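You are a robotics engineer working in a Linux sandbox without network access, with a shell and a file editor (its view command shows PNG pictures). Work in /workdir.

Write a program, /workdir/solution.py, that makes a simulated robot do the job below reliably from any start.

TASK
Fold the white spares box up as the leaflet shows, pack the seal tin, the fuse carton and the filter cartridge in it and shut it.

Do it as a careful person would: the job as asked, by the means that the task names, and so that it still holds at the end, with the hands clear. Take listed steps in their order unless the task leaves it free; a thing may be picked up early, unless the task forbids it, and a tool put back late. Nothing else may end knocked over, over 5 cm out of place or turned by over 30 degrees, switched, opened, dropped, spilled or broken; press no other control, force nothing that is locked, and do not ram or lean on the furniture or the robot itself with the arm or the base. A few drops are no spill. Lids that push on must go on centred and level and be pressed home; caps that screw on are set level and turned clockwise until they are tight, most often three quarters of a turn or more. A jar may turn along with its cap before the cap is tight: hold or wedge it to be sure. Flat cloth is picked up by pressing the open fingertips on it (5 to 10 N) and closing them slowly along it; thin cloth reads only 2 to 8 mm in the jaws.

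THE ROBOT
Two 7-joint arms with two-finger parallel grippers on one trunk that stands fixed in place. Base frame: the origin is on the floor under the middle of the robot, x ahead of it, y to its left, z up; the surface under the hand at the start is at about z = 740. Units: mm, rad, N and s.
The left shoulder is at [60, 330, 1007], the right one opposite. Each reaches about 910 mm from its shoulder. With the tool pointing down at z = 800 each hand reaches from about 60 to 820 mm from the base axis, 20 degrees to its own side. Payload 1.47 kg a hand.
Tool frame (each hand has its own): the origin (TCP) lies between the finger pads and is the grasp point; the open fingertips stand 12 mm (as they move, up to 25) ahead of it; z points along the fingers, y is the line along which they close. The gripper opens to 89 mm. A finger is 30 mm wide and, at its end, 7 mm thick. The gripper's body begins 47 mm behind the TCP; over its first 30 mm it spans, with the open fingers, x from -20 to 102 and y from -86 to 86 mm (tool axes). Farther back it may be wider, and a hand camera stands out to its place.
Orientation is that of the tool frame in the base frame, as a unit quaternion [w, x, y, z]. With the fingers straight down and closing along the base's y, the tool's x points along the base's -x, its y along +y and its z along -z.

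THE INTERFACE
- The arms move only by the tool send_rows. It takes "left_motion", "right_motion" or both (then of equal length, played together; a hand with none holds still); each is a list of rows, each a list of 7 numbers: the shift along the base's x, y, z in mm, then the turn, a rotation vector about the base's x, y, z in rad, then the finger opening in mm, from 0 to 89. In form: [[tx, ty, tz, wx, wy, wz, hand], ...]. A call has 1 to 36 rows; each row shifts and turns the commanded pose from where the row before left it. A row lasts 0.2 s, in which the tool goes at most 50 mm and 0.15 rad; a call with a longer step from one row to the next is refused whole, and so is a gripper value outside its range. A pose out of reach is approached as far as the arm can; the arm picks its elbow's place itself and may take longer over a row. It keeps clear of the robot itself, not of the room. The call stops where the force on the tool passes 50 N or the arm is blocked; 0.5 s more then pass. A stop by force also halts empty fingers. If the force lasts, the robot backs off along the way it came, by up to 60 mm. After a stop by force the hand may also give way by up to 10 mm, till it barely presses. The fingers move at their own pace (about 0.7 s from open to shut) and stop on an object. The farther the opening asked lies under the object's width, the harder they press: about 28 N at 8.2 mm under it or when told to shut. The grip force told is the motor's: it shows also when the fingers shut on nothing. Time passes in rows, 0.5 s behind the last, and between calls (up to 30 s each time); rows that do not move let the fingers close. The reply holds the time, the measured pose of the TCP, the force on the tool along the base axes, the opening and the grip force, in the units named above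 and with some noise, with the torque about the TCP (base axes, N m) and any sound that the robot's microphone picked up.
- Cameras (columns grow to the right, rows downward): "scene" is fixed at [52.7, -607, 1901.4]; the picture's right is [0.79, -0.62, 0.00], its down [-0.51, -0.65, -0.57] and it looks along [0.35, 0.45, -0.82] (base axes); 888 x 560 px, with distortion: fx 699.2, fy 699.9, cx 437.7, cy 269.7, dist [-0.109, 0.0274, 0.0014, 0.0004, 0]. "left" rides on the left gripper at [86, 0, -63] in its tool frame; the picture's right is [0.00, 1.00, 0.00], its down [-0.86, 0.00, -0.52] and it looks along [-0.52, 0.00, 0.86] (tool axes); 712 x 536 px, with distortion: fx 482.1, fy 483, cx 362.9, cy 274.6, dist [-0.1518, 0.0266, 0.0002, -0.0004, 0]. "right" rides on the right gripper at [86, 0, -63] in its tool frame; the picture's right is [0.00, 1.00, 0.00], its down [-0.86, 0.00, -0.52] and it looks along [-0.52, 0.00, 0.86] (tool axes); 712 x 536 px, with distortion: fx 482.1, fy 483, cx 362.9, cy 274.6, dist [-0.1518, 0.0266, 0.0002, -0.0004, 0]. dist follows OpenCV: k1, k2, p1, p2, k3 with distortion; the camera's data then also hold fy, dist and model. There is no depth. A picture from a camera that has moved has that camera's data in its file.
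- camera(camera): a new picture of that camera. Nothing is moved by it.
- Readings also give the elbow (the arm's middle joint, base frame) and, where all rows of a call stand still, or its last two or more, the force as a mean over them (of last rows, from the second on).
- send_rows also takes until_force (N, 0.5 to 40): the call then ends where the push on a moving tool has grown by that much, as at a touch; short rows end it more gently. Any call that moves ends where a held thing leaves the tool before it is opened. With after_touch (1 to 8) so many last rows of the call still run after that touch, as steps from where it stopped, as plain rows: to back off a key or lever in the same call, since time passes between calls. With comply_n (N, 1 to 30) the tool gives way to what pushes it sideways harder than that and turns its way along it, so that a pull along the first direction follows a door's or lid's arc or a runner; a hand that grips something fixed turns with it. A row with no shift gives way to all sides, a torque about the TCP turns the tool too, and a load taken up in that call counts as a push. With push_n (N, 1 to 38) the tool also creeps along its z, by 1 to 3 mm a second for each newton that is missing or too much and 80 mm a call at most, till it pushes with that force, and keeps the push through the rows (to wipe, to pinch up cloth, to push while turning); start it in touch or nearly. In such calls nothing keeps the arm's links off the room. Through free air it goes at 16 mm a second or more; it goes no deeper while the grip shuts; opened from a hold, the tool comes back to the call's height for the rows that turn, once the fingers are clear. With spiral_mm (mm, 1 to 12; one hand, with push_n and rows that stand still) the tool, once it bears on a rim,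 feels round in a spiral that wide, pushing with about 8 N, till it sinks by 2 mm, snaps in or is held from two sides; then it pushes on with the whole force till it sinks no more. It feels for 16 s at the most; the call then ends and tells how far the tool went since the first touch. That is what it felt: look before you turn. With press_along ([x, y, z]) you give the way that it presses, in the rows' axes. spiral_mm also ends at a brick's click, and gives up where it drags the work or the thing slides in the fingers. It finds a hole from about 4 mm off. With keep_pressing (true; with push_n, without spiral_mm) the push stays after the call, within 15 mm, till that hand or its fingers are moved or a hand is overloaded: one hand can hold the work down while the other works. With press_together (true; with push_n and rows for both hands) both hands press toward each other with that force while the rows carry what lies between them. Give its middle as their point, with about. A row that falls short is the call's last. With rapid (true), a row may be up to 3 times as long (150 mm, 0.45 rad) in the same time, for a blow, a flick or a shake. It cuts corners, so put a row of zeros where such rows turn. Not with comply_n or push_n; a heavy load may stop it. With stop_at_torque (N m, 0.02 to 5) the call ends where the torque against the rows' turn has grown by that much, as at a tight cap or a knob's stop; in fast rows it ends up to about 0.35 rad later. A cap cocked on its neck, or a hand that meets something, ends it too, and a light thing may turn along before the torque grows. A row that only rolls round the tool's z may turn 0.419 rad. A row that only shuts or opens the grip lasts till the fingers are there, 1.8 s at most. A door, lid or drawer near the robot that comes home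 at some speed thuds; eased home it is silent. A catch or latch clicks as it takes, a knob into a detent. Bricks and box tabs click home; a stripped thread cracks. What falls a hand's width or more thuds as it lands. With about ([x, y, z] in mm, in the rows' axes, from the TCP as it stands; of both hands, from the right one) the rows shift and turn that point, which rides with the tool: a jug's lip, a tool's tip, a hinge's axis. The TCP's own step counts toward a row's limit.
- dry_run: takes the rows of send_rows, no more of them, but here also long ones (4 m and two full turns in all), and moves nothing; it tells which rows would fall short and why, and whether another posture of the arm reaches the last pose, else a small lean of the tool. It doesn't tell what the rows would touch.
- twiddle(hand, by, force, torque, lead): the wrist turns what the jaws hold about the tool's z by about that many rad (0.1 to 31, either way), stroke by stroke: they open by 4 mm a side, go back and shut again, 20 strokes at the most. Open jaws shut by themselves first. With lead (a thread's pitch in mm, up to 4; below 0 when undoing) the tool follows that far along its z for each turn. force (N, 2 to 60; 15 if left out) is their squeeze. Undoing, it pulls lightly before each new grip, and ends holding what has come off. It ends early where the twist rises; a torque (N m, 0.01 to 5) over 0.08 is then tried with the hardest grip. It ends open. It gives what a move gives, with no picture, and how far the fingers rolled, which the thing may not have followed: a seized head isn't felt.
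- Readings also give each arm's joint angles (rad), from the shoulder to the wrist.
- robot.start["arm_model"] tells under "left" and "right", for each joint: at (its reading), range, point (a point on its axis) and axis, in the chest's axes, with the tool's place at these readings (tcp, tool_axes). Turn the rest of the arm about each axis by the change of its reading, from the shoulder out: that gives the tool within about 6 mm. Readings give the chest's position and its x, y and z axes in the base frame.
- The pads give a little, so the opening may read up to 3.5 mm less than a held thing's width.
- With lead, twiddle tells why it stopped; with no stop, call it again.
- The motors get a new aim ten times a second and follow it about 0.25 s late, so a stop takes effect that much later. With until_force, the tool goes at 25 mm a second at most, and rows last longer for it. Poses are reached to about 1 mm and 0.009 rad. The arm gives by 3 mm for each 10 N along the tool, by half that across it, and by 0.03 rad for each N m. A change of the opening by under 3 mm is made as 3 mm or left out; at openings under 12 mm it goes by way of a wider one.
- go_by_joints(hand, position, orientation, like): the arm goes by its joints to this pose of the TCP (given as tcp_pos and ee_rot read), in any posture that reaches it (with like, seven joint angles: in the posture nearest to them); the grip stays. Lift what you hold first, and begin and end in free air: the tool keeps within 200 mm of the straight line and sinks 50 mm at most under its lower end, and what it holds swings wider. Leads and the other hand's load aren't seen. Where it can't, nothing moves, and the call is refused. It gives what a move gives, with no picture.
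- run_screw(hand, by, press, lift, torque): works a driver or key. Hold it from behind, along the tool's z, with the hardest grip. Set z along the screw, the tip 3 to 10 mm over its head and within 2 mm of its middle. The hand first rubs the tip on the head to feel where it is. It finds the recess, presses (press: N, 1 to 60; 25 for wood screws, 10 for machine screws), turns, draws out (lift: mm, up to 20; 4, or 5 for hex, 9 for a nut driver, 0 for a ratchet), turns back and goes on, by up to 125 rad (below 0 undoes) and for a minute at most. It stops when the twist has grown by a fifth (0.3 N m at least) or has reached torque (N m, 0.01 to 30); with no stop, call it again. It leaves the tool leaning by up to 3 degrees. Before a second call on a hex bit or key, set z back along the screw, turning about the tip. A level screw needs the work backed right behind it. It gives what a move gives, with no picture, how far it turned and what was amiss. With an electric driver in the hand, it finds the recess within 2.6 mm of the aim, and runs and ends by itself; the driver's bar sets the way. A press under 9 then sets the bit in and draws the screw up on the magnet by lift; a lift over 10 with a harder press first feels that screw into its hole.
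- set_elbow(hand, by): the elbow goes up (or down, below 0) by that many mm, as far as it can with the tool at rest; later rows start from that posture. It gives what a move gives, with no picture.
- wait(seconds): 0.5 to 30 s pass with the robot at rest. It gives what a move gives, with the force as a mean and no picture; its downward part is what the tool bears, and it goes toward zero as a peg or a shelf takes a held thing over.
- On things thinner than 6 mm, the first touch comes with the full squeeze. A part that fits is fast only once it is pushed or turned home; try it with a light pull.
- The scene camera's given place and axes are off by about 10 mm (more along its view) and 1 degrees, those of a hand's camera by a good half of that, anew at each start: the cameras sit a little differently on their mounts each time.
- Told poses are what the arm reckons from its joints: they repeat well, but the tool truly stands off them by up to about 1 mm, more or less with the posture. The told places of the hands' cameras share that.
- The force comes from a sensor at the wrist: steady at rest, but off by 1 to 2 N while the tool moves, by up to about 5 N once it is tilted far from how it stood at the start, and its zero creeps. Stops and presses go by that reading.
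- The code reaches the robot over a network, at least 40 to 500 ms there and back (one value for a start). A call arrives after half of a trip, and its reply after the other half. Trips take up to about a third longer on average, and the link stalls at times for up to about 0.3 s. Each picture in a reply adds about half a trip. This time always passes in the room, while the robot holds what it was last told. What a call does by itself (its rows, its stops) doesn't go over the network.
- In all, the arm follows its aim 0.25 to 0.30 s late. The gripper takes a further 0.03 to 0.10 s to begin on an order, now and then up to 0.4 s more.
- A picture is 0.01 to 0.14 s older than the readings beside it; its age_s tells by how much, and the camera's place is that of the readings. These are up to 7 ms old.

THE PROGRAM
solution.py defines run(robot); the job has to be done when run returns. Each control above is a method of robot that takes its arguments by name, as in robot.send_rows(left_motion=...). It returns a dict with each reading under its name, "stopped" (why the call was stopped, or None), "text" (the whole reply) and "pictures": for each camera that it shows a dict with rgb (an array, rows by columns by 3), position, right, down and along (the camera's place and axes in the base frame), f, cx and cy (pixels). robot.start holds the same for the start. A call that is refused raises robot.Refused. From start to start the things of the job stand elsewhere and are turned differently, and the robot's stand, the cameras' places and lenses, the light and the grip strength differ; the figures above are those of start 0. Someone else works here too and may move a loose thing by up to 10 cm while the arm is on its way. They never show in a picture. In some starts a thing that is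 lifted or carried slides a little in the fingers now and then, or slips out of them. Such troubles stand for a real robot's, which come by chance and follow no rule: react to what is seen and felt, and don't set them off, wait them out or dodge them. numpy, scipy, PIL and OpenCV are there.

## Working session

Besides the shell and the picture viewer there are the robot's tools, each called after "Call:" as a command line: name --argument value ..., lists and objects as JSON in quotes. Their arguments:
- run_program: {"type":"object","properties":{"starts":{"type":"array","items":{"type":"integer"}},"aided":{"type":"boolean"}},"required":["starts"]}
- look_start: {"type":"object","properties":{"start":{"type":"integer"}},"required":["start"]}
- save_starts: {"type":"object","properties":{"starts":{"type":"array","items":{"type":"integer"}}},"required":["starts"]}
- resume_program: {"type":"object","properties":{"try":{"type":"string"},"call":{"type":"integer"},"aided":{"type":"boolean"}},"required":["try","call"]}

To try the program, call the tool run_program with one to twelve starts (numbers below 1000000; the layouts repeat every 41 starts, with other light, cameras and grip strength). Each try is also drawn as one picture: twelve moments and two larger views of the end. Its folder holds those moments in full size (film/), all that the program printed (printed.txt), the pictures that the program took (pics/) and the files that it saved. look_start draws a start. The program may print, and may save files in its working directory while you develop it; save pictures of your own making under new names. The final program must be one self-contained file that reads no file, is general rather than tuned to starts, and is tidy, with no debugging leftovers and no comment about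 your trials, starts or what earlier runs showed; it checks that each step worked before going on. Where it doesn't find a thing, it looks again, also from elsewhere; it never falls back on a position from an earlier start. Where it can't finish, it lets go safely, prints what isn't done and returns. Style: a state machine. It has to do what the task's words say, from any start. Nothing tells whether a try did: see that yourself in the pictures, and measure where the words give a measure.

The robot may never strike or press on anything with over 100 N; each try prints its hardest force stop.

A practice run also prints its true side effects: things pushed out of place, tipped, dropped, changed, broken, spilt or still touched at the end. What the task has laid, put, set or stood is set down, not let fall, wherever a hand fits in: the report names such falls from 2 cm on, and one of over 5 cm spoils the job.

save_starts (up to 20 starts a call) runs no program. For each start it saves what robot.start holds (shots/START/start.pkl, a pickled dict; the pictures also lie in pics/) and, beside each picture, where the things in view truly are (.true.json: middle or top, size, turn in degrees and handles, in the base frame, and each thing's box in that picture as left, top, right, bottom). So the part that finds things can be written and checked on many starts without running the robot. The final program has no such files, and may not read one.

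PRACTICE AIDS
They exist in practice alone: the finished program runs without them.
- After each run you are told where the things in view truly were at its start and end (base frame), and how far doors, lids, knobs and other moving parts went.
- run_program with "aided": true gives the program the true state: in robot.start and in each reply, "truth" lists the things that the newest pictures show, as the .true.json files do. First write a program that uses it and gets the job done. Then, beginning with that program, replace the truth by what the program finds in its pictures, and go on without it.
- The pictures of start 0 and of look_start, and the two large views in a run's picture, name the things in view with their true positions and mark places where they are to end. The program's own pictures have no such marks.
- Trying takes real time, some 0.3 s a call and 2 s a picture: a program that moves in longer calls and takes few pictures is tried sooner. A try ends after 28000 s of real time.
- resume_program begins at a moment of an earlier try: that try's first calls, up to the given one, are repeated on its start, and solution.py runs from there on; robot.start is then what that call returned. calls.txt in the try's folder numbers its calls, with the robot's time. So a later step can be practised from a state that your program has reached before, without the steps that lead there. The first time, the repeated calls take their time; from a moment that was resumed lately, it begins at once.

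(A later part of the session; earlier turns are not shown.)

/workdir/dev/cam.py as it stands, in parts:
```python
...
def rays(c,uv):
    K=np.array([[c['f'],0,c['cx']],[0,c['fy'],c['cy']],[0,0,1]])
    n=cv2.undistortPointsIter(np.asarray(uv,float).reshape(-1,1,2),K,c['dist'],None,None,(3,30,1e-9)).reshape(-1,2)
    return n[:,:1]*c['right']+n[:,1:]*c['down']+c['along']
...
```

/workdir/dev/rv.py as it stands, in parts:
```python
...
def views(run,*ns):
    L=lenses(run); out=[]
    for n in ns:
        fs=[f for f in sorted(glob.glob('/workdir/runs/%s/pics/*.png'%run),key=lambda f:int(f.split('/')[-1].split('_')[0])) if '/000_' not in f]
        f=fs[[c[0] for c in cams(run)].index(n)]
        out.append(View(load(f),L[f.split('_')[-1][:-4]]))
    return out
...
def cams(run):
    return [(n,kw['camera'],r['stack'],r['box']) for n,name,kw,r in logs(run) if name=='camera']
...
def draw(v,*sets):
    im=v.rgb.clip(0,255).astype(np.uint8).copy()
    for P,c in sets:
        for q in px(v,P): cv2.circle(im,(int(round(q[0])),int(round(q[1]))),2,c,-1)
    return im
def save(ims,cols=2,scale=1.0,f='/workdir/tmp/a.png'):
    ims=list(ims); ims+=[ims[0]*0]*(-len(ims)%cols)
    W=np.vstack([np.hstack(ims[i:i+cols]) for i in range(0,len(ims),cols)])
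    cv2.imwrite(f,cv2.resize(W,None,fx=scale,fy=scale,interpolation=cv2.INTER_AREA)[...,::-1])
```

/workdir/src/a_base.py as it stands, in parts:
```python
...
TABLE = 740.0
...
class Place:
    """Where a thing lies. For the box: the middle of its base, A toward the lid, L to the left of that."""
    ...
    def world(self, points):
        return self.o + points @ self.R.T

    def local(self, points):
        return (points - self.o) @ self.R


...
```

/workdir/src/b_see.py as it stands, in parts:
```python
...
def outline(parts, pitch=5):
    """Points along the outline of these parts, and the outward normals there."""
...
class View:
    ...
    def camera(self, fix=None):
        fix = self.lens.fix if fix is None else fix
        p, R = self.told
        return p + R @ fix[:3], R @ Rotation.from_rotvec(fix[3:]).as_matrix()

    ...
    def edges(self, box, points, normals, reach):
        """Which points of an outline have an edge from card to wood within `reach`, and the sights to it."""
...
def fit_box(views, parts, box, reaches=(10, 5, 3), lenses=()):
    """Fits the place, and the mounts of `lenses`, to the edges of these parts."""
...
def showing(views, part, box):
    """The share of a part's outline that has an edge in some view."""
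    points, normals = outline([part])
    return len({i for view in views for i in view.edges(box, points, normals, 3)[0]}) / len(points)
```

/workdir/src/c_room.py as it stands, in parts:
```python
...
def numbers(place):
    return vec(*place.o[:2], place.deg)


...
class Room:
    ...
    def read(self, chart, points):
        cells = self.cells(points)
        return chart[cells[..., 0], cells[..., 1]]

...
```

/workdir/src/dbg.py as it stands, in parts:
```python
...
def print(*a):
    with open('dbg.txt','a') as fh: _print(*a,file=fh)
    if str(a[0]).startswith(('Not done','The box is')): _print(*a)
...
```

```bash
cd /workdir && cat src/f_job.py
```

```text
# ---------------------------------------------------------------- the job

OTHER = {'left': 'right', 'right': 'left'}
PARKED = {hand: looking_down(430, 420 * OUTWARD[hand], 460, 0, 10) for hand in HANDS}
OVERVIEW = {'left': looking_down(540, 250, 500), 'right': looking_down(540, -170, 500)}
SURVEY = {'left': [looking_down(500, 280, 420, 80, 22), looking_down(520, 90, 420, -80)],
          'right': [looking_down(470, -120, 400, -80, 26), looking_down(500, 70, 420, 80)]}
SEARCH = [('right', -40, 80), ('right', -440, -80), ('right', -260, 80), ('left', 420, 80), ('left', 140, -80)]
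HAND_HIGH = np.vstack([patch(-50, 50, -86, 86, pitch=50), patch(50, 115, -20, 20, pitch=40)])
WALLS = np.vstack([patch(-57, -57, -78, 78, pitch=4), patch(62, 62, -78, 78, pitch=4),
                   patch(-57, 62, -78, -78, pitch=4), patch(-57, 62, 78, 78, pitch=4)])


class Job:
    """A state machine: each state is a method that names the next state."""

    # For each state: how often it may be entered, and where to go on after trouble in it.
    STATES = {
        'survey': (3, 'survey'),
        'inspect_tray': (30, 'inspect_tray'),
        'plan': (20, 'inspect_tray'),
        'make_room': (8, 'inspect_tray'),
        'drag': (9, 'inspect_tray'),
        'raise_sides': (4, 'inspect_tray'),
        'fold_ears': (3, 'inspect_tray'),
        'raise_front': (3, 'inspect_tray'),
        'roll_front': (4, 'inspect_tray'),
        'pack': (12, 'inspect_tray'),
        'inspect_lid': (12, 'inspect_lid'),
        'turn_tray': (4, 'inspect_lid'),
        'crease': (3, 'inspect_lid'),
        'raise_lid': (3, 'inspect_lid'),
        'shut': (3, 'inspect_shut'),
        'inspect_shut': (4, 'inspect_shut'),
    }

    def __init__(self, robot):
        self.robot, self.arms = robot, Arms(robot)
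        self.lenses = {hand: Lens() for hand in HANDS}
        self.box = self.room = self.way = self.needed = self.todo = self.carried = None
        self.spares = {}
        self.undone = ['folding the box', 'packing the spares', 'shutting the lid']

    def run(self):
        state, visits, troubles = 'survey', Counter(), Counter()
        while state != 'done':
            visits[state] += 1
            limit, after_trouble = self.STATES[state]
            if visits[state] > limit or troubles[state] > 4:
                print('Giving up at %s.' % state)
                break
            try:
                state = getattr(self, state)()
            except (Trouble, self.robot.Refused) as trouble:
                print('Trouble in %s: %s' % (state, trouble))
                troubles[state] += 1
                self.back_off()
                state = after_trouble
        self.back_off()
        print('Not done: %s.' % ', '.join(self.undone) if self.undone else 'The box is folded, packed and shut.')

    def finished(self, step):
        self.undone = [other for other in self.undone if other != step]

    def back_off(self):
        """Sets down what is carried, lets go of all else and takes the hands clear."""
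        arms = self.arms

        def let_go(hand):
            if arms.width(hand) > arms.aim[hand].g + 2:
                arms.shift(hand, 0 * Z, min(89, arms.width(hand) + 16), rest=2)

        steps = [lambda: arms.release(*HANDS), self.put_back, *(partial(let_go, hand) for hand in HANDS),
                 lambda: arms.travel(PARKED, over=200), *(partial(arms.settle, h, PARKED[h]) for h in HANDS)]
        for step in steps:
            for hand in HANDS:
                arms.sync(hand)
            with suppress(Trouble, self.robot.Refused):
                step()

    # ---- looking

    def view(self, hand):
        return View(self.robot.camera(camera=hand)['pictures'][hand], self.lenses[hand])

    def watching(self, hand, aside, eye=35, target=35):
        return looking(self.box.at(eye, 0, 450) + Y * aside * OUTWARD[hand], self.box.at(target, 0))

    def locate(self, sure, maybe, aside, eye, target):
        """Finds the box by a part that is sure to show; gives both hands' views and which other parts show too."""
        for goals, half in (({h: self.watching(h, aside, eye, target) for h in HANDS}, 140), (OVERVIEW, 280)):
            self.arms.travel(goals, over=130)
            for hand in HANDS:
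                self.arms.settle(hand, goals[hand])
            views = [self.view(hand) for hand in HANDS]
            box = fit_box(views, [sure], self.box, (14, 7, 3))
            if showing(views, sure, box) < 0.7:
                box = match_box(views, [sure], self.box.o, half, self.box.deg + np.arange(-48, 49, 3))
                box = fit_box(views, [sure], box, (14, 7, 3))
            if showing(views, sure, box) < 0.7:
                continue
            parts = [part for part in maybe if showing(views, part, box) > 0.6]
            expected, self.box = self.box, fit_box(views, [sure, *parts], box, (4, 3))
            if goals is OVERVIEW or np.linalg.norm(self.box.o - expected.o) > 40:
                raise Trouble('the box is not where it was left')
            return views, parts
        raise Trouble('the box is not to be seen')

    def confirm(self, parts, hands=HANDS):
        if any(shifted(self.view(hand), parts, self.box) for hand in hands):
            raise Trouble('the box has moved')

    def spot(self, name, views, middle=vec(520, 0, 0), half=560, floor=0):
        """Notes where a spare shows best in these views; tells whether it does."""
        spare = SPARES[name]
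        found = [(misfit, place) for view in views for misfit, place in view.spares(spare, middle, half, floor)
                 if misfit < (1.3 if spare.round else 2.2) and self.room.on_table(place)]
        if found:
            self.spares[name] = min(found, key=lambda item: item[0])[1]
        return bool(found)

    def search(self, names):
        """Looks from one place after another until all these spares are found."""
        for hand, y, heading in SEARCH:
            if not names:
                return
            self.arms.travel({hand: looking_down(self.room.edge + 190, y, 410, heading, 27),
                              OTHER[hand]: PARKED[OTHER[hand]]}, over=250)
            views = [self.view(hand)]
            names = [name for name in SPARES if not self.spot(name, views) and name in names]
        if names:
            raise Trouble('not to be seen: ' + ', '.join(names))

    # ---- handling the spares

    def points_of(self, names):
        return np.vstack([self.spares[name].world(SPARES[name].body) for name in names])

    def grip_for(self, name):
        """The best hand and heading to take a spare with, and the room that the fingers have then."""
        spare, place = SPARES[name], self.spares[name]
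        others = self.points_of([other for other in SPARES if other != name])
        if 'folding the box' not in self.undone:
            others = np.vstack([others, self.box.world(WALLS)])
        choices = []
        for hand in HANDS:
            for heading in range(-90, 91, 10) if spare.round else wrap(place.deg + vec(90, -90)):
                room = finger_room(name, place, heading, others)
                cost = beyond(10, room) ** 2 + (heading / 45) ** 2 + beyond(abs(heading), 130)
                cost += 10 * self.room.crowding(place.o[None], Place(*place.o[:2], heading).world(HAND_HIGH))
                reach = stretch(hand, over_spare(place.o, heading, spare.width, 75))
                cost += beyond(reach, 620) ** 2 + 50 * ((place.o[1] - self.box.o[1] - 80) * OUTWARD[hand] < 0)
                choices.append((cost, hand, heading, room))
        return min(choices)[1:]

    def first_to_take(self, name):
        """This spare, or else the neighbour that leaves the fingers no room at it."""
        if self.grip_for(name)[2] > 2:
            return name
        others = [other for other in SPARES if other != name and not self.packed(other)]
        return min(others, key=lambda other: gap(self.points_of([name]), self.points_of([other])), default=name)

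    def take(self, name):
        """Looks at a spare from close by and grips it. Tells whether it was still there."""
        arms, width, place = self.arms, SPARES[name].width, self.spares[name]
        hand, heading, _ = self.grip_for(name)
        arms.travel({hand: over_spare(place.o, heading, width, 75, width + 24),
                     OTHER[hand]: self.watching(OTHER[hand], 280)}, over=100)
        view = self.view(hand)
        if not self.spot(name, [view], place.o, 130) and bare([view], place.world(circle(10, 20))) > 0.3:
            self.search([name])
            return False
        if np.linalg.norm(self.spares[name].o - place.o) > 12:
            return False
        heading += 0 if SPARES[name].round else wrap(2 * (self.spares[name].deg - place.deg)) / 2
        point = self.spares[name].o
        arms.go(hand, over_spare(point, heading, width, 27, width + 12), step=20)
        if arms.touch(hand, -Z, 20, force=4, step=4):
            raise Trouble('the fingers came down on something')
        arms.shift(hand, 0 * Z, width - 9, rest=3)
        if abs(arms.width(hand) - width) > 4.5:
            raise Trouble('the %s is not between the fingers' % name)
        self.carried = hand, name, point, heading
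        return True

    def carry(self, *stations):
        """Takes the spare through these (point, heading, height of its underside)."""
        hand, name, _, _ = self.carried
        width = SPARES[name].width
        why, _ = self.arms.send({hand: [over_spare(point, heading, width, z + 7) for point, heading, z in stations]},
                                step=24, swing=0.12)
        if self.arms.width(hand) < width - 6:
            self.carried = None
            raise Trouble('the %s slipped out of the fingers' % name)
        if why:
            raise Trouble('the arm was stopped ' + why)

    def set_down(self, point, heading):
        """Lowers the spare until it stands, lets go and looks where it is."""
        arms, (hand, name, _, _) = self.arms, self.carried
        self.carry((point, heading, 28))
        arms.touch(hand, -Z, 33, force=2.5, step=2.5)
        if tip_of(arms.pose(hand))[2] > TABLE + 24:
            raise Trouble('the %s came down on something' % name)
        arms.shift(hand, 0 * Z, SPARES[name].width + 7, rest=2)
        self.carried, self.spares[name] = None, Place(*point[:2], heading + 90)
        arms.go(hand, over_spare(point, heading, SPARES[name].width, 60, SPARES[name].width + 7),
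                over_spare(point, heading, SPARES[name].width, 90, 89), step=20)

    def put_back(self):
        if self.carried:
            _, _, point, heading = self.carried
            hand = self.carried[0]
            self.carry((tip_of(self.arms.aim[hand]) * (1, 1, 0) + Z * TABLE, heading, 64), (point, heading, 64))
            self.set_down(point, heading)

    def packed(self, name):
        a, l, _ = self.box.local(self.points_of([name])).T
        return a.min() > -52 and a.max() < 60 and abs(l).max() < 72

    def spot_in_tray(self, name):
        """The spare's own place in the tray, or the nearest one that is still free."""
        spare = SPARES[name]
        others = [other for other in SPARES if other != name]
        others = np.vstack([WALLS, self.box.local(self.points_of(others))])
        spots = np.vstack([[*spare.spot, 0], patch(-26, 38, -36, 36, pitch=4)])
        fingers = patch(-15, 15, -spare.width / 2 - 14, spare.width / 2 + 14, pitch=5)
        room = gap(spots[:, None] + np.vstack([spare.body @ turn(Z, 90).T, fingers]), others)
        return self.box.world(spots[np.argmin(np.linalg.norm(spots - spots[0], axis=1) + 30 * beyond(4, room))])

    # ---- the states

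    def survey(self):
        """Finds the blank, the spares and the free table, and learns how the cameras sit."""
        arms = self.arms
        arms.follow({hand: [Pose(vec(400, 260 * OUTWARD[hand], 1130), arms.aim[hand].R, 89)] for hand in HANDS})
        for hand in HANDS:
            arms.settle(hand, OVERVIEW[hand])
        views = [self.view(hand) for hand in HANDS]
        for hand in HANDS:
            for pose in SURVEY[hand]:
                arms.travel({hand: pose, OTHER[hand]: PARKED[OTHER[hand]]}, over=300)
                views.append(self.view(hand))
        box = match_box(views, FLAT, vec(540, 60, TABLE), 300, range(-180, 180, 4))
        self.box = fit_box(views, FLAT, box, (14, 7, 5, 4, 3), list(self.lenses.values()))
        if np.mean([showing(views, part, self.box) for part in FLAT]) < 0.6:
            raise Trouble('the blank is not to be seen')
        self.room = Room(views, self.box)
        self.search([name for name in SPARES if not self.spot(name, views)])
        self.room.measure(self.spares)
        return 'plan'

    def inspect_tray(self):
        """Looks how far the tray has come, which checks the last step and tells the next one."""
        views, parts = self.locate('lid', ('front', 'sides', 'rim'), 125, -70, 35)
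        box, across = self.box, {-1: views[:1], 1: views[1:]}
        for name, place in list(self.spares.items()):
            self.spot(name, views, place.o, 150)
        if bare(views, box.world(patch(-138, -130, -60, 60))) < 0.3:
            self.todo = [side for side in (-1, 1) if bare(views, box.world(patch(-40, 40, side * 104, side * 122))) < 0.8]
            if self.todo:
                return 'plan' if len(self.todo) == 2 else 'raise_sides'
            self.todo = [(side, end) for side in (1, -1) for end in (-1, 1)
                         if bare(across[side], box.world(patch(end * 96, end * 106, side * 85, side * 85, 30, 2))) < 0.6]
            return 'fold_ears' if self.todo else 'raise_front'
        if 'rim' not in parts or bare(views, box.world(patch(-110, -90, -60, 60))) < 0.8:
            return 'roll_front'
        self.finished('folding the box')
        return 'pack'

    def plan(self):
        """Decides whether the blank can be folded where it lies, and what is in the way."""
        goal = self.room.place_to_fold(self.box, self.spares)
        self.way = [] if goal is self.box else self.room.way(self.box, goal, BLANK, self.spares)
        self.needed = np.vstack([goal.world(FOLD_LOW), *(place.world(BLANK) for place in self.way)])
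        self.todo = [name for name, hit in zip(self.spares, in_way(self.needed[:, :2], self.spares)) if hit]
        if self.todo:
            return 'make_room'
        self.todo = [-1, 1]
        return 'drag' if self.way else 'raise_sides'

    def make_room(self):
        name = self.first_to_take(self.todo[0])
        if self.take(name):
            hand, _, point, heading = self.carried
            aside = self.room.spot_aside(hand, name, self.spares, self.needed)
            self.carry((point, heading, 28), (aside, heading, 28))
            self.set_down(aside, heading)
        return 'inspect_tray'

    def drag(self):
        """Slides the blank along its way, as far as the wrists can turn with it."""
        way = list(takewhile(lambda place: abs(place.deg - self.way[0].deg) < 62, self.way))
        way = way[:1] + way[:0:-3][::-1]
        middle = Place(*np.mean([numbers(way[0]), numbers(way[-1])], axis=0))
        self.arms.travel({hand: on_blank(hand, way[0], middle, 25) for hand in HANDS}, over=130)
        self.confirm(FLAT)
        slide_blank(self.arms, way)
        self.box = Place(*way[-1].o[:2], wrap(way[-1].deg))
        return 'inspect_tray'

    def raise_sides(self):
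        for side in self.todo:
            hand, holder = HAND_AT[side], HAND_AT[-side]
            self.arms.travel({hand: side_wall(self.box, side).above(), holder: over_base(self.box, side)})
            self.confirm(('front', 'lid'))
            hold(self.arms, holder, 26)
            stand_up(self.arms, hand, side_wall(self.box, side), 156)
        return 'inspect_tray'

    def fold_ears(self):
        arms, box = self.arms, self.box
        for side, ears in groupby(self.todo, key=lambda ear: ear[0]):
            hand, holder, ends = HAND_AT[side], HAND_AT[-side], [end for _, end in ears]
            arms.travel({hand: over_ear(box, side, ends[0]), holder: over_base(box, side)})
            self.confirm(('front', 'lid'))
            hold(arms, holder, 26)
            for end in ends:
                arms.travel({hand: over_ear(box, side, end)}, over=75)
                fold_ear(arms, box, side, end)
            straighten(arms, box, side)
        return 'inspect_tray'

    def raise_front(self):
        self.arms.travel({'right': inner_wall(self.box).above(), 'left': behind_front(self.box)})
        self.confirm(('front', 'lid'))
        hold(self.arms, 'left', 28)
        raise_front(self.arms, self.box)
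        return 'inspect_tray'

    def roll_front(self):
        arms, box = self.arms, self.box
        arms.travel({'right': before_front(box), 'left': on_back_ears(box, 80, 89)}, over=120)
        self.confirm(('lid',), ['left'])
        hold_sides(arms, box)
        roll_front(arms, box)
        lock_front(arms, box)
        return 'inspect_tray'

    def pack(self):
        loose = [name for name in SPARES if not self.packed(name)]
        if not loose:
            self.finished('packing the spares')
            return 'turn_tray'
        name = self.first_to_take(loose[0])
        if self.take(name):
            hand, _, point, heading = self.carried
            spot, way = self.spot_in_tray(name), self.box.o - point
            before = point + unit(way) * beyond(np.linalg.norm(way), 150)
            self.carry((point, heading, 28), (before, heading, 28), (before, heading, 64), (spot, self.box.deg, 64))
            self.confirm(('lid',), [OTHER[hand]])
            self.set_down(spot, self.box.deg)
            if not self.spot(name, [self.view(h) for h in HANDS], spot, 80, CARD):
                self.search([name])
        return 'pack'

    def inspect_lid(self):
        """Looks how far the lid has come, which checks the last step and tells the next one."""
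        views, parts = self.locate('rim', ('lid',), 150, 85, 85)
        box = self.box
        if 'lid' in parts and self.room.place_to_shut(box) is not box:
            return 'turn_tray'
        self.todo = [side for side in (1, -1) if bare(views, box.world(patch(175, 205, side * 100, side * 112))) < 0.8]
        self.todo += [0] * int(bare(views, box.world(patch(272, 275, -45, 45))) < 0.5)
        return 'crease' if self.todo else 'raise_lid'

    def turn_tray(self):
        """Takes the tray by its front wall and swings it round, so that both hands reach its lid."""
        arms = self.arms
        way = self.room.way(self.box, self.room.place_to_shut(self.box), TRAY, {})
        arms.travel({'right': on_front_wall(self.box, 70, 32), 'left': self.watching('left', 280)}, over=100)
        self.confirm(('lid',), ['left'])
        pinch_front(arms, self.box)
        arms.go('right', *(on_front_wall(place, 31, 0) for place in way[:0:-3][::-1]), step=12, swing=0.07)
        unpinch(arms)
        self.box = way[-1]
        return 'inspect_lid'

    def crease(self):
        """Folds the wings (sides 1 and -1) and the tuck (0) while the lid still lies flat."""
        arms, box = self.arms, self.box
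        flaps = [wing(box, side) if side else tuck(box) for side in self.todo]
        arms.travel({'left': flaps[0].above(), 'right': over_lid(box)})
        hold(arms, 'right', 26)
        for side, flap in zip(self.todo, flaps):
            if flap is not flaps[0]:
                arms.travel({'left': flap.above()})
            if side:
                stand_up(arms, 'left', flap, 172)
            else:
                crease_tuck(arms, box)
        return 'inspect_lid'

    def raise_lid(self):
        arms, box = self.arms, self.box
        arms.travel({'right': on_front_wall(box, 70, 32, l=-55), 'left': on_wing(box, 0, 30, 55)}, over=100)
        pinch_front(arms, box, -55)
        swing_lid(arms, box)
        unpinch(arms)
        return 'shut'

    def shut(self):
        bring_lid_over(self.arms, self.box)
        tuck_in(self.arms, self.box)
        press_lid(self.arms, self.box)
        return 'inspect_shut'

    def inspect_shut(self):
        target = self.box.at(0, 0, RIM)
        self.arms.travel({'right': looking(self.box.at(-230, 0, 300), target),
                          'left': looking(self.box.at(230, 0, 300), target)}, over=150)
        views = [self.view(hand) for hand in HANDS]
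        self.finished('shutting the lid')
        return 'done'


def run(robot):
    Job(robot).run()
```

```bash
cd /workdir && cat src/c_room.py src/dbg.py dev/mk.sh dev/rv.py dev/log.py dev/sum.sh dev/ed.py; ls runs | tail -8; ls runs/049_start0 | head; nproc
```

```text
# ---------------------------------------------------------------- room on the table

# What the box and the fingers take up at the table's level, and what the hands take up above it.
BLANK = outline(FLAT, 14)[0]
TRAY = np.vstack([outline(['lid'], 14)[0], outline(['rim'], 14)[0]])
LID_ROOM = [patch(120, 225, -120, 120), patch(225, 280, -72, 72)]
FOLD_LOW = np.vstack([patch(-195, -120, -80, 80), patch(-135, 135, -142, 142), patch(-25, 25, -160, 160), *LID_ROOM])
FOLD_HIGH = patch(-200, 220, -240, 240, pitch=25)
SHUT_LOW = np.vstack([patch(-90, 120, -90, 90), patch(165, 215, -148, 148), patch(280, 305, -25, 25), *LID_ROOM])
SHUT_HIGH = np.vstack([patch(-250, 300, -190, 190, pitch=25), patch(300, 400, -110, 110, pitch=25)])
PIVOT = vec(52, 0, 0)                   # the middle of the blank


def spread(points, places):
    """Where the points of a thing lie for each (x, y, deg) of an array of places."""
    x, y, deg = np.moveaxis(np.asarray(places, float)[..., None], -2, 0)
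    a, l = points[:, 0], points[:, 1]
    return np.stack([x + a * cos(deg) - l * sin(deg), y + a * sin(deg) + l * cos(deg)], axis=-1)


def numbers(place):
    return vec(*place.o[:2], place.deg)


def gap(points, others):
    """The least distance, seen from above, between two sets of points."""
    return cKDTree(others[:, :2]).query(points[..., :2])[0].min(axis=-1)


def beyond(value, limit):
    return np.maximum(value - limit, 0)


def in_way(points, spares, margin=8):
    """For each spare, whether it lies among the points."""
    return np.array([np.linalg.norm(points - place.o[:2], axis=-1).min(axis=-1)
                     < np.linalg.norm(SPARES[name].body, axis=1).max() + margin for name, place in spares.items()])


class Room:
    """A map of the table top, which tells how far it is to the things that have to be left alone."""

    PITCH = 4

    def __init__(self, views, box):
        self.level = grid(vec(560, 0, TABLE), 720, self.PITCH)
        self.open = np.any([wooden(view.colours(self.level)) for view in views], axis=0)
        self.edge = self.level[np.argmax(self.open.sum(axis=1) * self.PITCH > 250), 0, 0]
        half = [vec(a, l, 0) for part in FLAT for a, l in HALF_OUTLINE[part][1]]
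        corners = self.cells(box.world(np.vstack([half, half[::-1] * vec(1, -1, 1)])))
        blank = cv2.fillPoly(np.zeros(self.open.shape, np.uint8), [corners[:, ::-1].astype(np.int32)], 1)
        self.open |= cv2.dilate(blank, np.ones((3, 3), np.uint8)) > 0
        self.to_any = self.to_tall = None

    def cells(self, points):
        return np.rint((points[..., :2] - self.level[0, 0, :2]) / self.PITCH).astype(int).clip(0, len(self.level) - 1)

    def read(self, chart, points):
        cells = self.cells(points)
        return chart[cells[..., 0], cells[..., 1]]

    def on_table(self, place):
        return np.mean(self.read(self.open, place.world(circle(45)))) > 0.4

    def measure(self, spares):
        """Sorts what else stands on the table: small things are taken to be low, all others to be tall."""
        ahead = self.level[..., 0]
        free = self.open | ((ahead > 185) & (ahead < self.edge + 12))
        for place in spares.values():
            free |= np.linalg.norm(self.level - place.o, axis=-1) < 42
        _, labels, stats, _ = cv2.connectedComponentsWithStats((~free).astype(np.uint8))
        area = stats[labels, cv2.CC_STAT_AREA] * self.PITCH ** 2 * ~free
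        self.to_any, self.to_tall = (
            self.PITCH * (distance_transform_edt(area <= least) - distance_transform_edt(area > least))
            for least in (500, 3500))

    def crowding(self, low, high=None, margin=14):
        """A cost that grows as low points come near anything, and high points near tall things."""
        cost = beyond(margin, self.read(self.to_any, low).min(axis=-1)) ** 2
        return cost if high is None else cost + beyond(0, self.read(self.to_tall, high).min(axis=-1)) ** 2 / 25

    def _choose(self, box, ideal, inset, low, high, poses, spares, slack):
        """The best place near `ideal` for a piece of work; the present one, if it is not much worse."""
        places = np.array([numbers(box), *((x, y, ideal[2]) for x in self.edge + np.arange(90, 260, 10)
                                           for y in range(-200, 300, 10))])
        taken = spread(low, places)
        cost = self.crowding(taken, spread(high, places)) + 6 * in_way(taken, spares).sum(axis=0)
        cost += np.sum((wrap(places - ideal)[:, 2:] / 3) ** 2, axis=1)
        cost += np.sum(((places - ideal)[:, :2] / (25, 60)) ** 2, axis=1)
        cost += beyond(self.edge + inset, places[:, 0]) ** 2 / 4
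        for hand, pose in poses(Place(0, 0, ideal[2])):
            cost += beyond(stretch(hand, moved(pose, places * (1, 1, 0))), 600) ** 2 / 40
        return box if cost[0] < cost.min() + slack else Place(*places[np.argmin(cost)])

    def place_to_fold(self, box, spares):
        ideal = vec(max(self.edge + 170, 440), np.clip(box.o[1], 40, 140), 0)
        return self._choose(box, ideal, 145, FOLD_LOW, FOLD_HIGH, fold_poses, spares, 12)

    def place_to_shut(self, box):
        return self._choose(box, vec(455, 20, 90), 130, SHUT_LOW, SHUT_HIGH, shut_poses, {}, 6)

    def way(self, start, goal, shape, spares):
        """Places that lead a shape to the goal: straight there, or by way of a spot where it turns."""
        first, last = (vec(*place.world(PIVOT)[:2], place.deg) for place in (start, goal))
        last[2] = first[2] + wrap(last[2] - first[2])
        ends = [last] if abs(last[2] - first[2]) < 120 else [last, last - Z * 360 * np.sign(last[2] - first[2])]
        spots = patch(self.edge + 100, self.edge + 280, last[1] - 180, last[1] + 120, pitch=20)[:, :2]
        corners = np.array([np.linspace(first, last, 4)] + [[first, (*spot, first[2]), (*spot, end[2]), end]
                                                            for end in ends for spot in spots])
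        legs = [np.linspace(corners[:, i], corners[:, i + 1], count + 1, axis=1)[:, 1:]
                for i, count in enumerate((10, 30, 10))]
        ways = np.concatenate([corners[:, :1], *legs], axis=1)
        length = np.linalg.norm(np.diff(ways, axis=1) * (1, 1, 2), axis=-1).sum(axis=1)
        ways[..., :2] = spread(-PIVOT[None], ways)[..., 0, :]
        taken = spread(shape, ways)
        cost = (self.crowding(taken) + beyond(self.edge + 85, ways[..., 0]) ** 2).mean(axis=1) * 5 + length / 25
        cost += 6 * in_way(taken.reshape(len(ways), -1, 2), spares).sum(axis=0)
        return [Place(*place) for place in ways[np.argmin(cost)]]

    def spot_aside(self, hand, name, spares, needed):
        """The nearest place for a spare where it is out of the way and easy to take again."""
        spots = patch(self.edge + 50, self.edge + 380, -600, 600, pitch=10)[:, None, :2]
        others = np.array([place.o for other, place in spares.items() if other != name])
        cost = self.crowding(spots, margin=90) + beyond(60, gap(spots, needed)) ** 2 + beyond(95, gap(spots, others)) ** 2
        cost += beyond(np.linalg.norm(spots[:, 0] - SHOULDER[hand][:2], axis=1), 620) ** 2
        cost += np.linalg.norm(spots[:, 0] - spares[name].o[:2], axis=1) / 10
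        return vec(*spots[np.argmin(cost), 0], TABLE)


# ---- development aids
import pickle, sys, traceback
_print=print
def print(*a):
    with open('dbg.txt','a') as fh: _print(*a,file=fh)
    if str(a[0]).startswith(('Not done','The box is')): _print(*a)
_calls=[0]; _prev=[]; TRUTH={}
def spy(robot):
    class S:
        start=robot.start; Refused=robot.Refused
        def __getattr__(s,n):
            f=getattr(robot,n)
            def g(**kw):
                r=f(**kw); _calls[0]+=1
                st=[fr.name for fr in traceback.extract_stack()[:-1] if fr.filename.endswith('solution.py') and fr.name not in('run','send','follow','go','w','<lambda>','<listcomp>','note')]
                d={k:v for k,v in r.items() if k not in('pictures','text')}; d['stack']=st; d['box']=numbers(JOB.box) if JOB.box else None
                with open('log.pkl','ab') as fh: pickle.dump((_calls[0],n,kw,d),fh)
                for t in r.get('truth',[]): TRUTH[t['name']]=t
                if r.get('heard'): print('   heard #%d'%_calls[0],r['heard'],st[-2:])
                why=r.get('stopped')
                if why and 'as much as was asked' not in why and 'left the tool' not in why: print('   STOP #%d'%_calls[0],why[:90],st[-3:])
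                return r
            return g
    return S()
def ang(T):
    s=['%s=%.0f'%(''.join(w[0] for w in n.split()[3:]).upper() if len(n.split())>4 else n.split()[3],t['now']) for n,t in sorted(T.items()) if 'now' in t and abs(t['now'])>=1 and n.startswith('white')]
    b=T.get('white spares box')
    if b: s+=['@%.0f,%.0f,%.0f'%(*b['centre'][:2],wrap(b['yaw']+90))]+(['TILT%s'%b['tilt']] if b['tilt'] else [])
    return s
def _wrap(name):
    f=getattr(Job,name)
    def w(self):
        try: nxt=f(self)
        except Trouble: nxt='!'; raise
        finally:
            a=ang(TRUTH); e=''
            b=TRUTH.get('white spares box')
            if b and self.box and name.startswith(('inspect','survey')): e='err %.0f,%.0f,%.1f'%(*(self.box.o[:2]-b['centre'][:2]),wrap(self.box.deg-b['yaw']-90))
            print('%s #%d t%.0f %s'%(name,_calls[0],self.arms.read['time_s'],e),' '.join(x for x in a if x not in _prev)); _prev[:]=a
            with open('state_%03d.pkl'%_calls[0],'wb') as fh: pickle.dump(dict(lens={h:(l.fix,l.gain) for h,l in self.lenses.items()},box=self.box and numbers(self.box),spares={n:numbers(p) for n,p in self.spares.items()},undone=self.undone),fh)
        return nxt
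    setattr(Job,name,w)
for _n in Job.STATES: _wrap(_n)
def run(robot):
    global JOB
    JOB=Job(spy(robot)); JOB.run()
#!/bin/bash
# dev/mk.sh [clean | extra files]
cd /workdir
if [ "$1" = clean ]; then cat src/[a-f]_*.py > solution.py; else cat src/[a-f]_*.py src/dbg.py "$@" > solution.py; fi
python -m py_compile solution.py
# helpers to replay a run's pictures
import sys,pickle; sys.path.insert(0,'/workdir/dev')
from data import *
exec(''.join(open(f).read() for f in sorted(glob.glob('/workdir/src/[a-f]_*.py'))))
def state(run,n):
    fs=sorted(glob.glob('/workdir/runs/%s/state_*.pkl'%run)); f=[f for f in fs if int(f[-7:-4])<=n] or fs[:1]
    return pickle.load(open(f[-1],'rb'))
def lenses(run,n=999):
    L={h:Lens() for h in HANDS}
    for h,(fix,gain) in state(run,n)['lens'].items(): L[h].fix,L[h].gain=fix,gain
    return L
def views(run,*ns):
    L=lenses(run); out=[]
    for n in ns:
        fs=[f for f in sorted(glob.glob('/workdir/runs/%s/pics/*.png'%run),key=lambda f:int(f.split('/')[-1].split('_')[0])) if '/000_' not in f]
        f=fs[[c[0] for c in cams(run)].index(n)]
        out.append(View(load(f),L[f.split('_')[-1][:-4]]))
    return out
from functools import lru_cache
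@lru_cache
def cams(run):
    return [(n,kw['camera'],r['stack'],r['box']) for n,name,kw,r in logs(run) if name=='camera']
def px(v,P):
    x,y,_=np.moveaxis(v.sights(P),-1,0); k1,k2,p1,p2,k3=v.dist; r2=x*x+y*y; rad=1+r2*(k1+r2*k2)
    return np.stack([v.focal[0]*x*rad+v.centre[0],v.focal[1]*y*rad+v.centre[1]],-1)[r2<1.7]
def draw(v,*sets):
    im=v.rgb.clip(0,255).astype(np.uint8).copy()
    for P,c in sets:
        for q in px(v,P): cv2.circle(im,(int(round(q[0])),int(round(q[1]))),2,c,-1)
    return im
def save(ims,cols=2,scale=1.0,f='/workdir/tmp/a.png'):
    ims=list(ims); ims+=[ims[0]*0]*(-len(ims)%cols)
    W=np.vstack([np.hstack(ims[i:i+cols]) for i in range(0,len(ims),cols)])
    cv2.imwrite(f,cv2.resize(W,None,fx=scale,fy=scale,interpolation=cv2.INTER_AREA)[...,::-1])
# dev/log.py RUN a b : the calls a..b of a run
import sys; sys.path.insert(0,'/workdir/dev')
from logs import *
def wrap(d): return (d+180)%360-180
def ang(T):
    s=['%s=%.0f'%(''.join(w[0] for w in n.split()[3:]).upper() if len(n.split())>4 else n.split()[3],t['now']) for n,t in sorted(T.items()) if 'now' in t and abs(t['now'])>=1 and n.startswith('white')]
    b=T.get('white spares box')
    if b: s+=['@%.0f,%.0f,%.0f'%(*b['centre'][:2],wrap(b['yaw']+90))]+(['TILT%s'%b['tilt']] if b['tilt'] else [])
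    s+=['%s@%.0f,%.0f,%.0f'%(n.split()[1][:4],*t['centre'][:2],t['centre'][2]-740) for n,t in T.items() if n in('seal tin','fuse carton','filter cartridge')]
    return s
if __name__=='__main__':
  T={}; prev=[]; a,b=int(sys.argv[2]),int(sys.argv[3])
  for n,name,kw,r in logs(sys.argv[1]):
    for t in r.get('truth',[]): T[t['name']]=t
    now=ang(T)
    if a<=n<=b and name!='camera':
        bx=r['box']; R=Rotation.from_euler('z',bx[2] if bx is not None else 0,degrees=True).as_matrix(); o=np.array([*bx[:2],740]) if bx is not None else 0
        s='%d t%.0f %s'%(n,r['time_s'],'.'.join(r['stack'][-2:]))
        for h in('left','right'):
            if h+'_motion' in kw or kw.get('hand')==h:
                w=r[h+'_width']; tip=r[h+'_tcp_pos']+q2R(r[h+'_ee_rot'])[:,2]*np.interp(w,[0,10,30,50,70,89],[24.6,25,24.9,22.8,19,12.1])
                s+=' |%s %s f=%s w%.1f'%(h[0],','.join('%.0f'%v for v in (tip-o)@R),','.join('%.0f'%v for v in np.array(r[h+'_wrist_force'])@R),w)
        print(s,'STOP' if r.get('stopped') else '',r.get('heard',''),'|',' '.join(w for w in now if w not in prev))
    if name!='camera' or not a<=n<=b: prev=now
#!/bin/bash
# dev/sum.sh RUNNUMBER [maxlines]
for d in /workdir/runs/$1_*; do echo "== $(basename $d)"; grep -v '^plan' $d/dbg.txt | cut -c1-${3:-170} | head -${2:-40}; done
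def sub(p,*pairs):
    p='/workdir/src/'+p; s=open(p).read()
    for a,b in zip(pairs[::2],pairs[1::2]):
        assert s.count(a)==1,(p,a,s.count(a)); s=s.replace(a,b)
    open(p,'w').write(s)
def between(p,a,b,new):
    p='/workdir/src/'+p; s=open(p).read()
    assert s.count(a)==1,(p,a,s.count(a))
    i=s.index(a); j=s.index(b,i+1) if b else len(s)
    open(p,'w').write(s[:i]+new+s[j:])
046_start22
047_start0
047_start2
047_start8
048_start0
048_start8
049_start0
049_start8
calls.txt
dbg.txt
film
film.png
log.pkl
pics
printed.txt
solution.py
state_013.pkl
state_050.pkl
2
```

```bash
cd /workdir && dev/sum.sh 049 80
```

```text
== 049_start0
survey #13 t31 err 0,0,0.0 @449,150,6
raise_sides #50 t105  RBE=-9 RFE=-9 RS=78 @449,152,6
inspect_tray #57 t116 err 0,1,0.2 RS=77 @449,151,6
raise_sides #72 t148  LBE=-10 LFE=-10 LS=78 @450,152,6
inspect_tray #79 t159 err 0,1,0.1 @450,151,6
fold_ears #112 t238  LBE=80 LFE=80 RBE=79 RFE=79 RS=78 @453,149,6
inspect_tray #119 t251 err -0,1,0.3 
raise_front #140 t296  FW=41 IW=10 LS=76 RFE=80 RS=76 WT=34 @455,150,6
inspect_tray #146 t305 err 0,1,-0.0 FW=40 @453,150,6
roll_front #161 t350  FW=90 IW=108 LBE=89 LFE=90 LS=92 RBE=84 RFE=90 RS=92 WT=70 @452,151,6
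inspect_tray #168 t360 err 1,1,-0.0 LBE=80 RBE=80 @451,151,6
   heard #181 click, click ['lock_front', 'press']
roll_front #183 t395  FW=89 IW=88 LBE=92 LS=91 RBE=93 WT=91 @454,154,6
inspect_tray #189 t403 err 1,0,0.4 LBE=80 LS=89 RBE=80 @451,157,7
pack #210 t448  
pack #231 t494  @451,158,7
pack #244 t518  
pack #244 t518  
turn_tray #251 t537  IW=90 RBE=79 WT=89 @457,22,90
inspect_lid #261 t549 err -1,-2,-0.0 
Trouble in inspect_lid: the box is not to be seen
inspect_lid #269 t562 err -5,1,-0.0 
crease #305 t643  LLW=12 LF=51 RS=91 @459,21,89
inspect_lid #317 t658 err -7,2,1.0 
Trouble in inspect_lid: the box is not to be seen
inspect_lid #330 t676 err -7,2,1.0 
Trouble in inspect_lid: the box is not to be seen
inspect_lid #343 t695 err -7,2,1.0 
Trouble in inspect_lid: the box is not to be seen
inspect_lid #356 t713 err -7,2,1.0 
Trouble in inspect_lid: the box is not to be seen
Giving up at inspect_lid.
Not done: shutting the lid.
== 049_start8
survey #13 t29 err -1,-1,0.2 @552,152,-16
make_room #23 t50  
inspect_tray #28 t55 err 1,-1,0.2 
drag #41 t77  @450,174,-6
inspect_tray #46 t84 err 1,-1,0.3 
drag #58 t104  @422,170,-2
inspect_tray #63 t110 err 2,-1,-0.4 
raise_sides #98 t175  RBE=-9 RFE=-9 RS=77 @424,171,-2
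inspect_tray #105 t185 err 2,-1,-0.2 @423,170,-2
raise_sides #123 t218  
inspect_tray #130 t229 err 1,-1,-0.1 @423,169,-2
raise_sides #146 t260  LBE=-10 LFE=-10 LS=78
inspect_tray #153 t272 err 1,-1,0.0 @423,168,-2
   STOP #163 stopped in row 7 (right hand): the force on the tool passed its limit at 50 N (the reading ['fold_ears', 'fold_ear']
fold_ears #163 t292  LBE=-9 LFE=132 LS=84 @418,177,-1
Trouble in fold_ears: the arm was stopped stopped in row 7 (right hand): the force on the tool passed its limit at 50 N (the readings are from after the stop); the comman
inspect_tray #172 t310 err 2,-1,-0.4 LFE=78 LS=78 @416,173,0
fold_ears #201 t373  LBE=82 RBE=82 RFE=79 RS=78 @419,173,0
inspect_tray #208 t384 err 2,-1,-0.5 
raise_front #230 t428  FW=41 IW=13 LBE=81 LS=75 RS=75 WT=31 @421,173,-1
inspect_tray #236 t436 err 2,-1,0.3 @419,174,-1
   heard #249 click, click ['lock_front', 'press']
roll_front #251 t479  FW=90 IW=87 LBE=90 LFE=90 LS=90 RBE=90 RFE=90 RS=92 WT=92 @420,175,0
inspect_tray #257 t490 err 2,-1,0.0 LBE=82 LS=89 RBE=82 @416,178,1
pack #270 t511  
pack #291 t555  
pack #304 t576  
pack #304 t576  
turn_tray #311 t594  FW=89 IW=89 RS=91 WT=91 @447,22,90
inspect_lid #321 t605 err -1,-2,0.0 
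Trouble in inspect_lid: the box is not to be seen
inspect_lid #334 t622 err -1,-2,0.0 
Trouble in inspect_lid: the box is not to be seen
inspect_lid #347 t639 err -1,-2,0.0 
Trouble in inspect_lid: the box is not to be seen
inspect_lid #360 t656 err -1,-2,0.0 
Trouble in inspect_lid: the box is not to be seen
inspect_lid #373 t673 err -1,-2,0.0 
Trouble in inspect_lid: the box is not to be seen
Giving up at inspect_lid.
Not done: shutting the lid.
```

```bash
cd /workdir && cat > tmp/t.py <<'E'
exec(open('/workdir/dev/rv.py').read())
run='049_start8'
print([(c[0],c[1]) for c in cams(run) if c[0]>305][:10])
vs=views(run,315,316)
box=Place(447,22,90)
P,N=outline(['rim'])
ims=[]
for v in vs:
    f,s=v.edges(box,P,N,3)
    print(len(f),len(P))
    ims.append(draw(v,(box.world(P),(255,0,0)),(box.world(P[f]),(0,255,0))))
save(ims,2,1.3)
E
python tmp/t.py
```

```text
[(306, 'left'), (315, 'left'), (316, 'right'), (320, 'left'), (321, 'right'), (328, 'left'), (329, 'right'), (333, 'left'), (334, 'right'), (341, 'left')]
70 76
61 76
```

View /workdir/tmp/a.png

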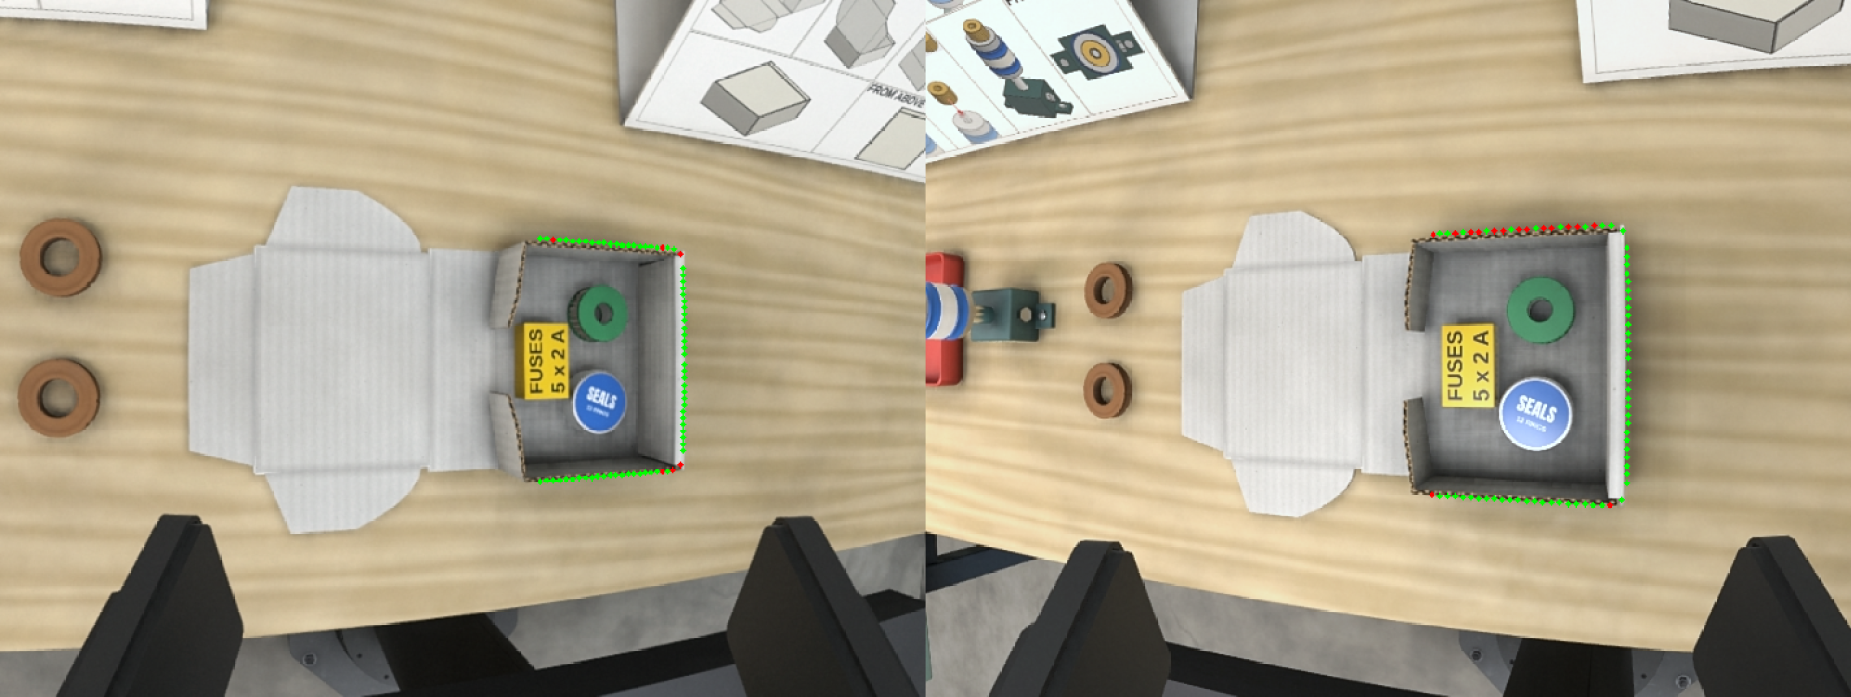

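```bash
cd /workdir && cat > tmp/t.py <<'E'
exec(open('/workdir/dev/rv.py').read())
for run,ns,tr in (('049_start8',(315,316),(447,22,90)),('049_start0',(255,256),(457,22,90))):
    print([(c[0],c[1],c[3]) for c in cams(run) if ns[0]-1<c[0]<ns[0]+15])
    vs=views(run,*ns)
    box=Place(*[c[3] for c in cams(run) if c[0]==ns[0]][0])
    for r in ((14,),(14,7),(14,7,3),(3,)):
        b=fit_box(vs,['rim'],box,r); print(r,numbers(b).round(1),showing(vs,'rim',b))
    b=fit_box(vs,['lid'],box,(14,7,3)); print('lid',numbers(b).round(1),showing(vs,'rim',b),showing(vs,'lid',b))
    P,N=outline(['rim'])
    for v in vs:
        found,s=v.edges(b,P,N,6); p,R=v.camera(); rays=s@R.T
        hits=p+rays*(TABLE+P[found,2:]-p[2])/rays[:,2:]
        g=np.sum((b.local(hits)-P[found])*N[found],axis=1)
        for nm,m in (('front',N[found,0]<-.9),('L',N[found,1]>.9),('R',N[found,1]<-.9)): print(nm,np.sort(g[m]).round(1))
E
python tmp/t.py
```

```text
[(315, 'left', array([446.,  20.,  90.])), (316, 'right', array([446.,  20.,  90.])), (320, 'left', array([446.,  20.,  90.])), (321, 'right', array([446.,  20.,  90.])), (328, 'left', array([446.,  20.,  90.])), (329, 'right', array([446.,  20.,  90.]))]
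(14,) [444.8  22.1  89.9] 0.9605263157894737
(14, 7) [444.4  22.   89.6] 0.7236842105263158
(14, 7, 3) [442.6  22.3  89.9] 0.6842105263157895
(3,) [447.6  21.   90. ] 0.9868421052631579
lid [446.4  23.4  89.9] 0.7894736842105263 1.0
front [1.9 2.2 2.2 2.3 2.3 2.3 2.3 2.3 2.3 2.4 2.4 2.4 2.4 2.4 2.4 2.4 2.4 2.5
 2.5 2.5 2.5 2.5 2.5 2.5 2.5 2.5 2.6 2.6]
L [-5.5 -5.  -3.5 -3.4 -3.2 -3.1 -3.1 -3.1 -2.9 -2.9 -2.7 -2.6 -2.5 -2.5
 -2.4 -2.4 -2.3 -2.3 -2.3 -2.2 -2.1]
R [-5.1 -4.6 -4.6 -4.6 -4.6 -4.5 -4.4 -4.4 -4.4 -4.4 -4.3 -4.2 -4.2 -4.1
 -4.  -3.9 -3.9 -3.9 -3.9 -3.9 -3.8 -3.7]
front [-0.3 -0.2 -0.2 -0.2 -0.2 -0.2 -0.1 -0.1 -0.1 -0.1 -0.   0.   0.   0.
  0.   0.   0.   0.1  0.1  0.1  0.1  0.1  0.1  0.1  0.1  0.1  0.1  0.2]
L [-5.1 -3.6 -3.5 -3.5 -3.4 -3.2 -3.1 -2.9 -2.9 -2.9 -2.6 -2.6 -2.6 -2.6
 -2.6 -2.6 -2.6 -2.5 -2.5 -2.5 -2.5 -2.3 -2.2]
R [-4.1 -4.1 -4.  -3.9 -3.9 -3.9 -3.9 -3.9 -3.9 -3.8 -3.8 -3.7 -3.7 -3.7
 -3.5 -3.5 -3.4 -3.4 -3.3 -3.2 -3.1 -3.  -2.9]
[(255, 'left', array([456.,  20.,  90.])), (256, 'right', array([456.,  20.,  90.])), (260, 'left', array([456.,  20.,  90.])), (261, 'right', array([456.,  20.,  90.])), (268, 'left', array([456.,  20.,  90.])), (269, 'right', array([456.,  20.,  90.]))]
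(14,) [454.1  22.8  89.9] 0.7368421052631579
(14, 7) [454.   22.8  89.8] 0.6973684210526315
(14, 7, 3) [452.3  22.8  89.9] 0.6842105263157895
(3,) [458.   22.6  89.8] 0.7894736842105263
lid [456.5  24.   89.6] 0.8421052631578947 1.0
front [0.5 0.7 0.8 0.9 0.9 0.9 0.9 0.9 0.9 0.9 1.  1.  1.  1.  1.  1.  1.1 1.2
 1.2 1.2 1.4 1.4 1.4 1.5 1.6 1.6 1.6 1.8]
L [-5.6 -4.5 -4.1 -4.1 -3.9 -3.9 -3.8 -3.7 -3.7 -3.6 -3.6 -3.2 -3.2 -3.2
 -3.2 -3.1 -3.1 -3.1 -3.1 -1.8]
R [-4.4 -4.3 -4.3 -4.2 -4.2 -4.1 -4.1 -4.  -4.  -3.9 -3.9 -3.9 -3.8 -3.7
 -3.7 -3.6 -3.6 -3.5 -3.5 -3.5 -3.4 -3.4]
front []
L [-5.1 -4.6 -3.2 -3.2 -3.  -2.8 -2.7 -2.7 -2.6 -2.6 -2.5 -2.3 -2.3 -2.2
 -2.2 -2.1 -2.1 -2.1 -2.  -2.  -2.  -2. ]
R [-4.9 -4.9 -4.8 -4.8 -4.7 -4.7 -4.7 -4.7 -4.7 -4.7 -4.6 -4.6 -4.6 -4.5
 -4.5 -4.5 -4.4 -4.4 -4.1 -4.1 -3.9 -3.9 -3.8]
```

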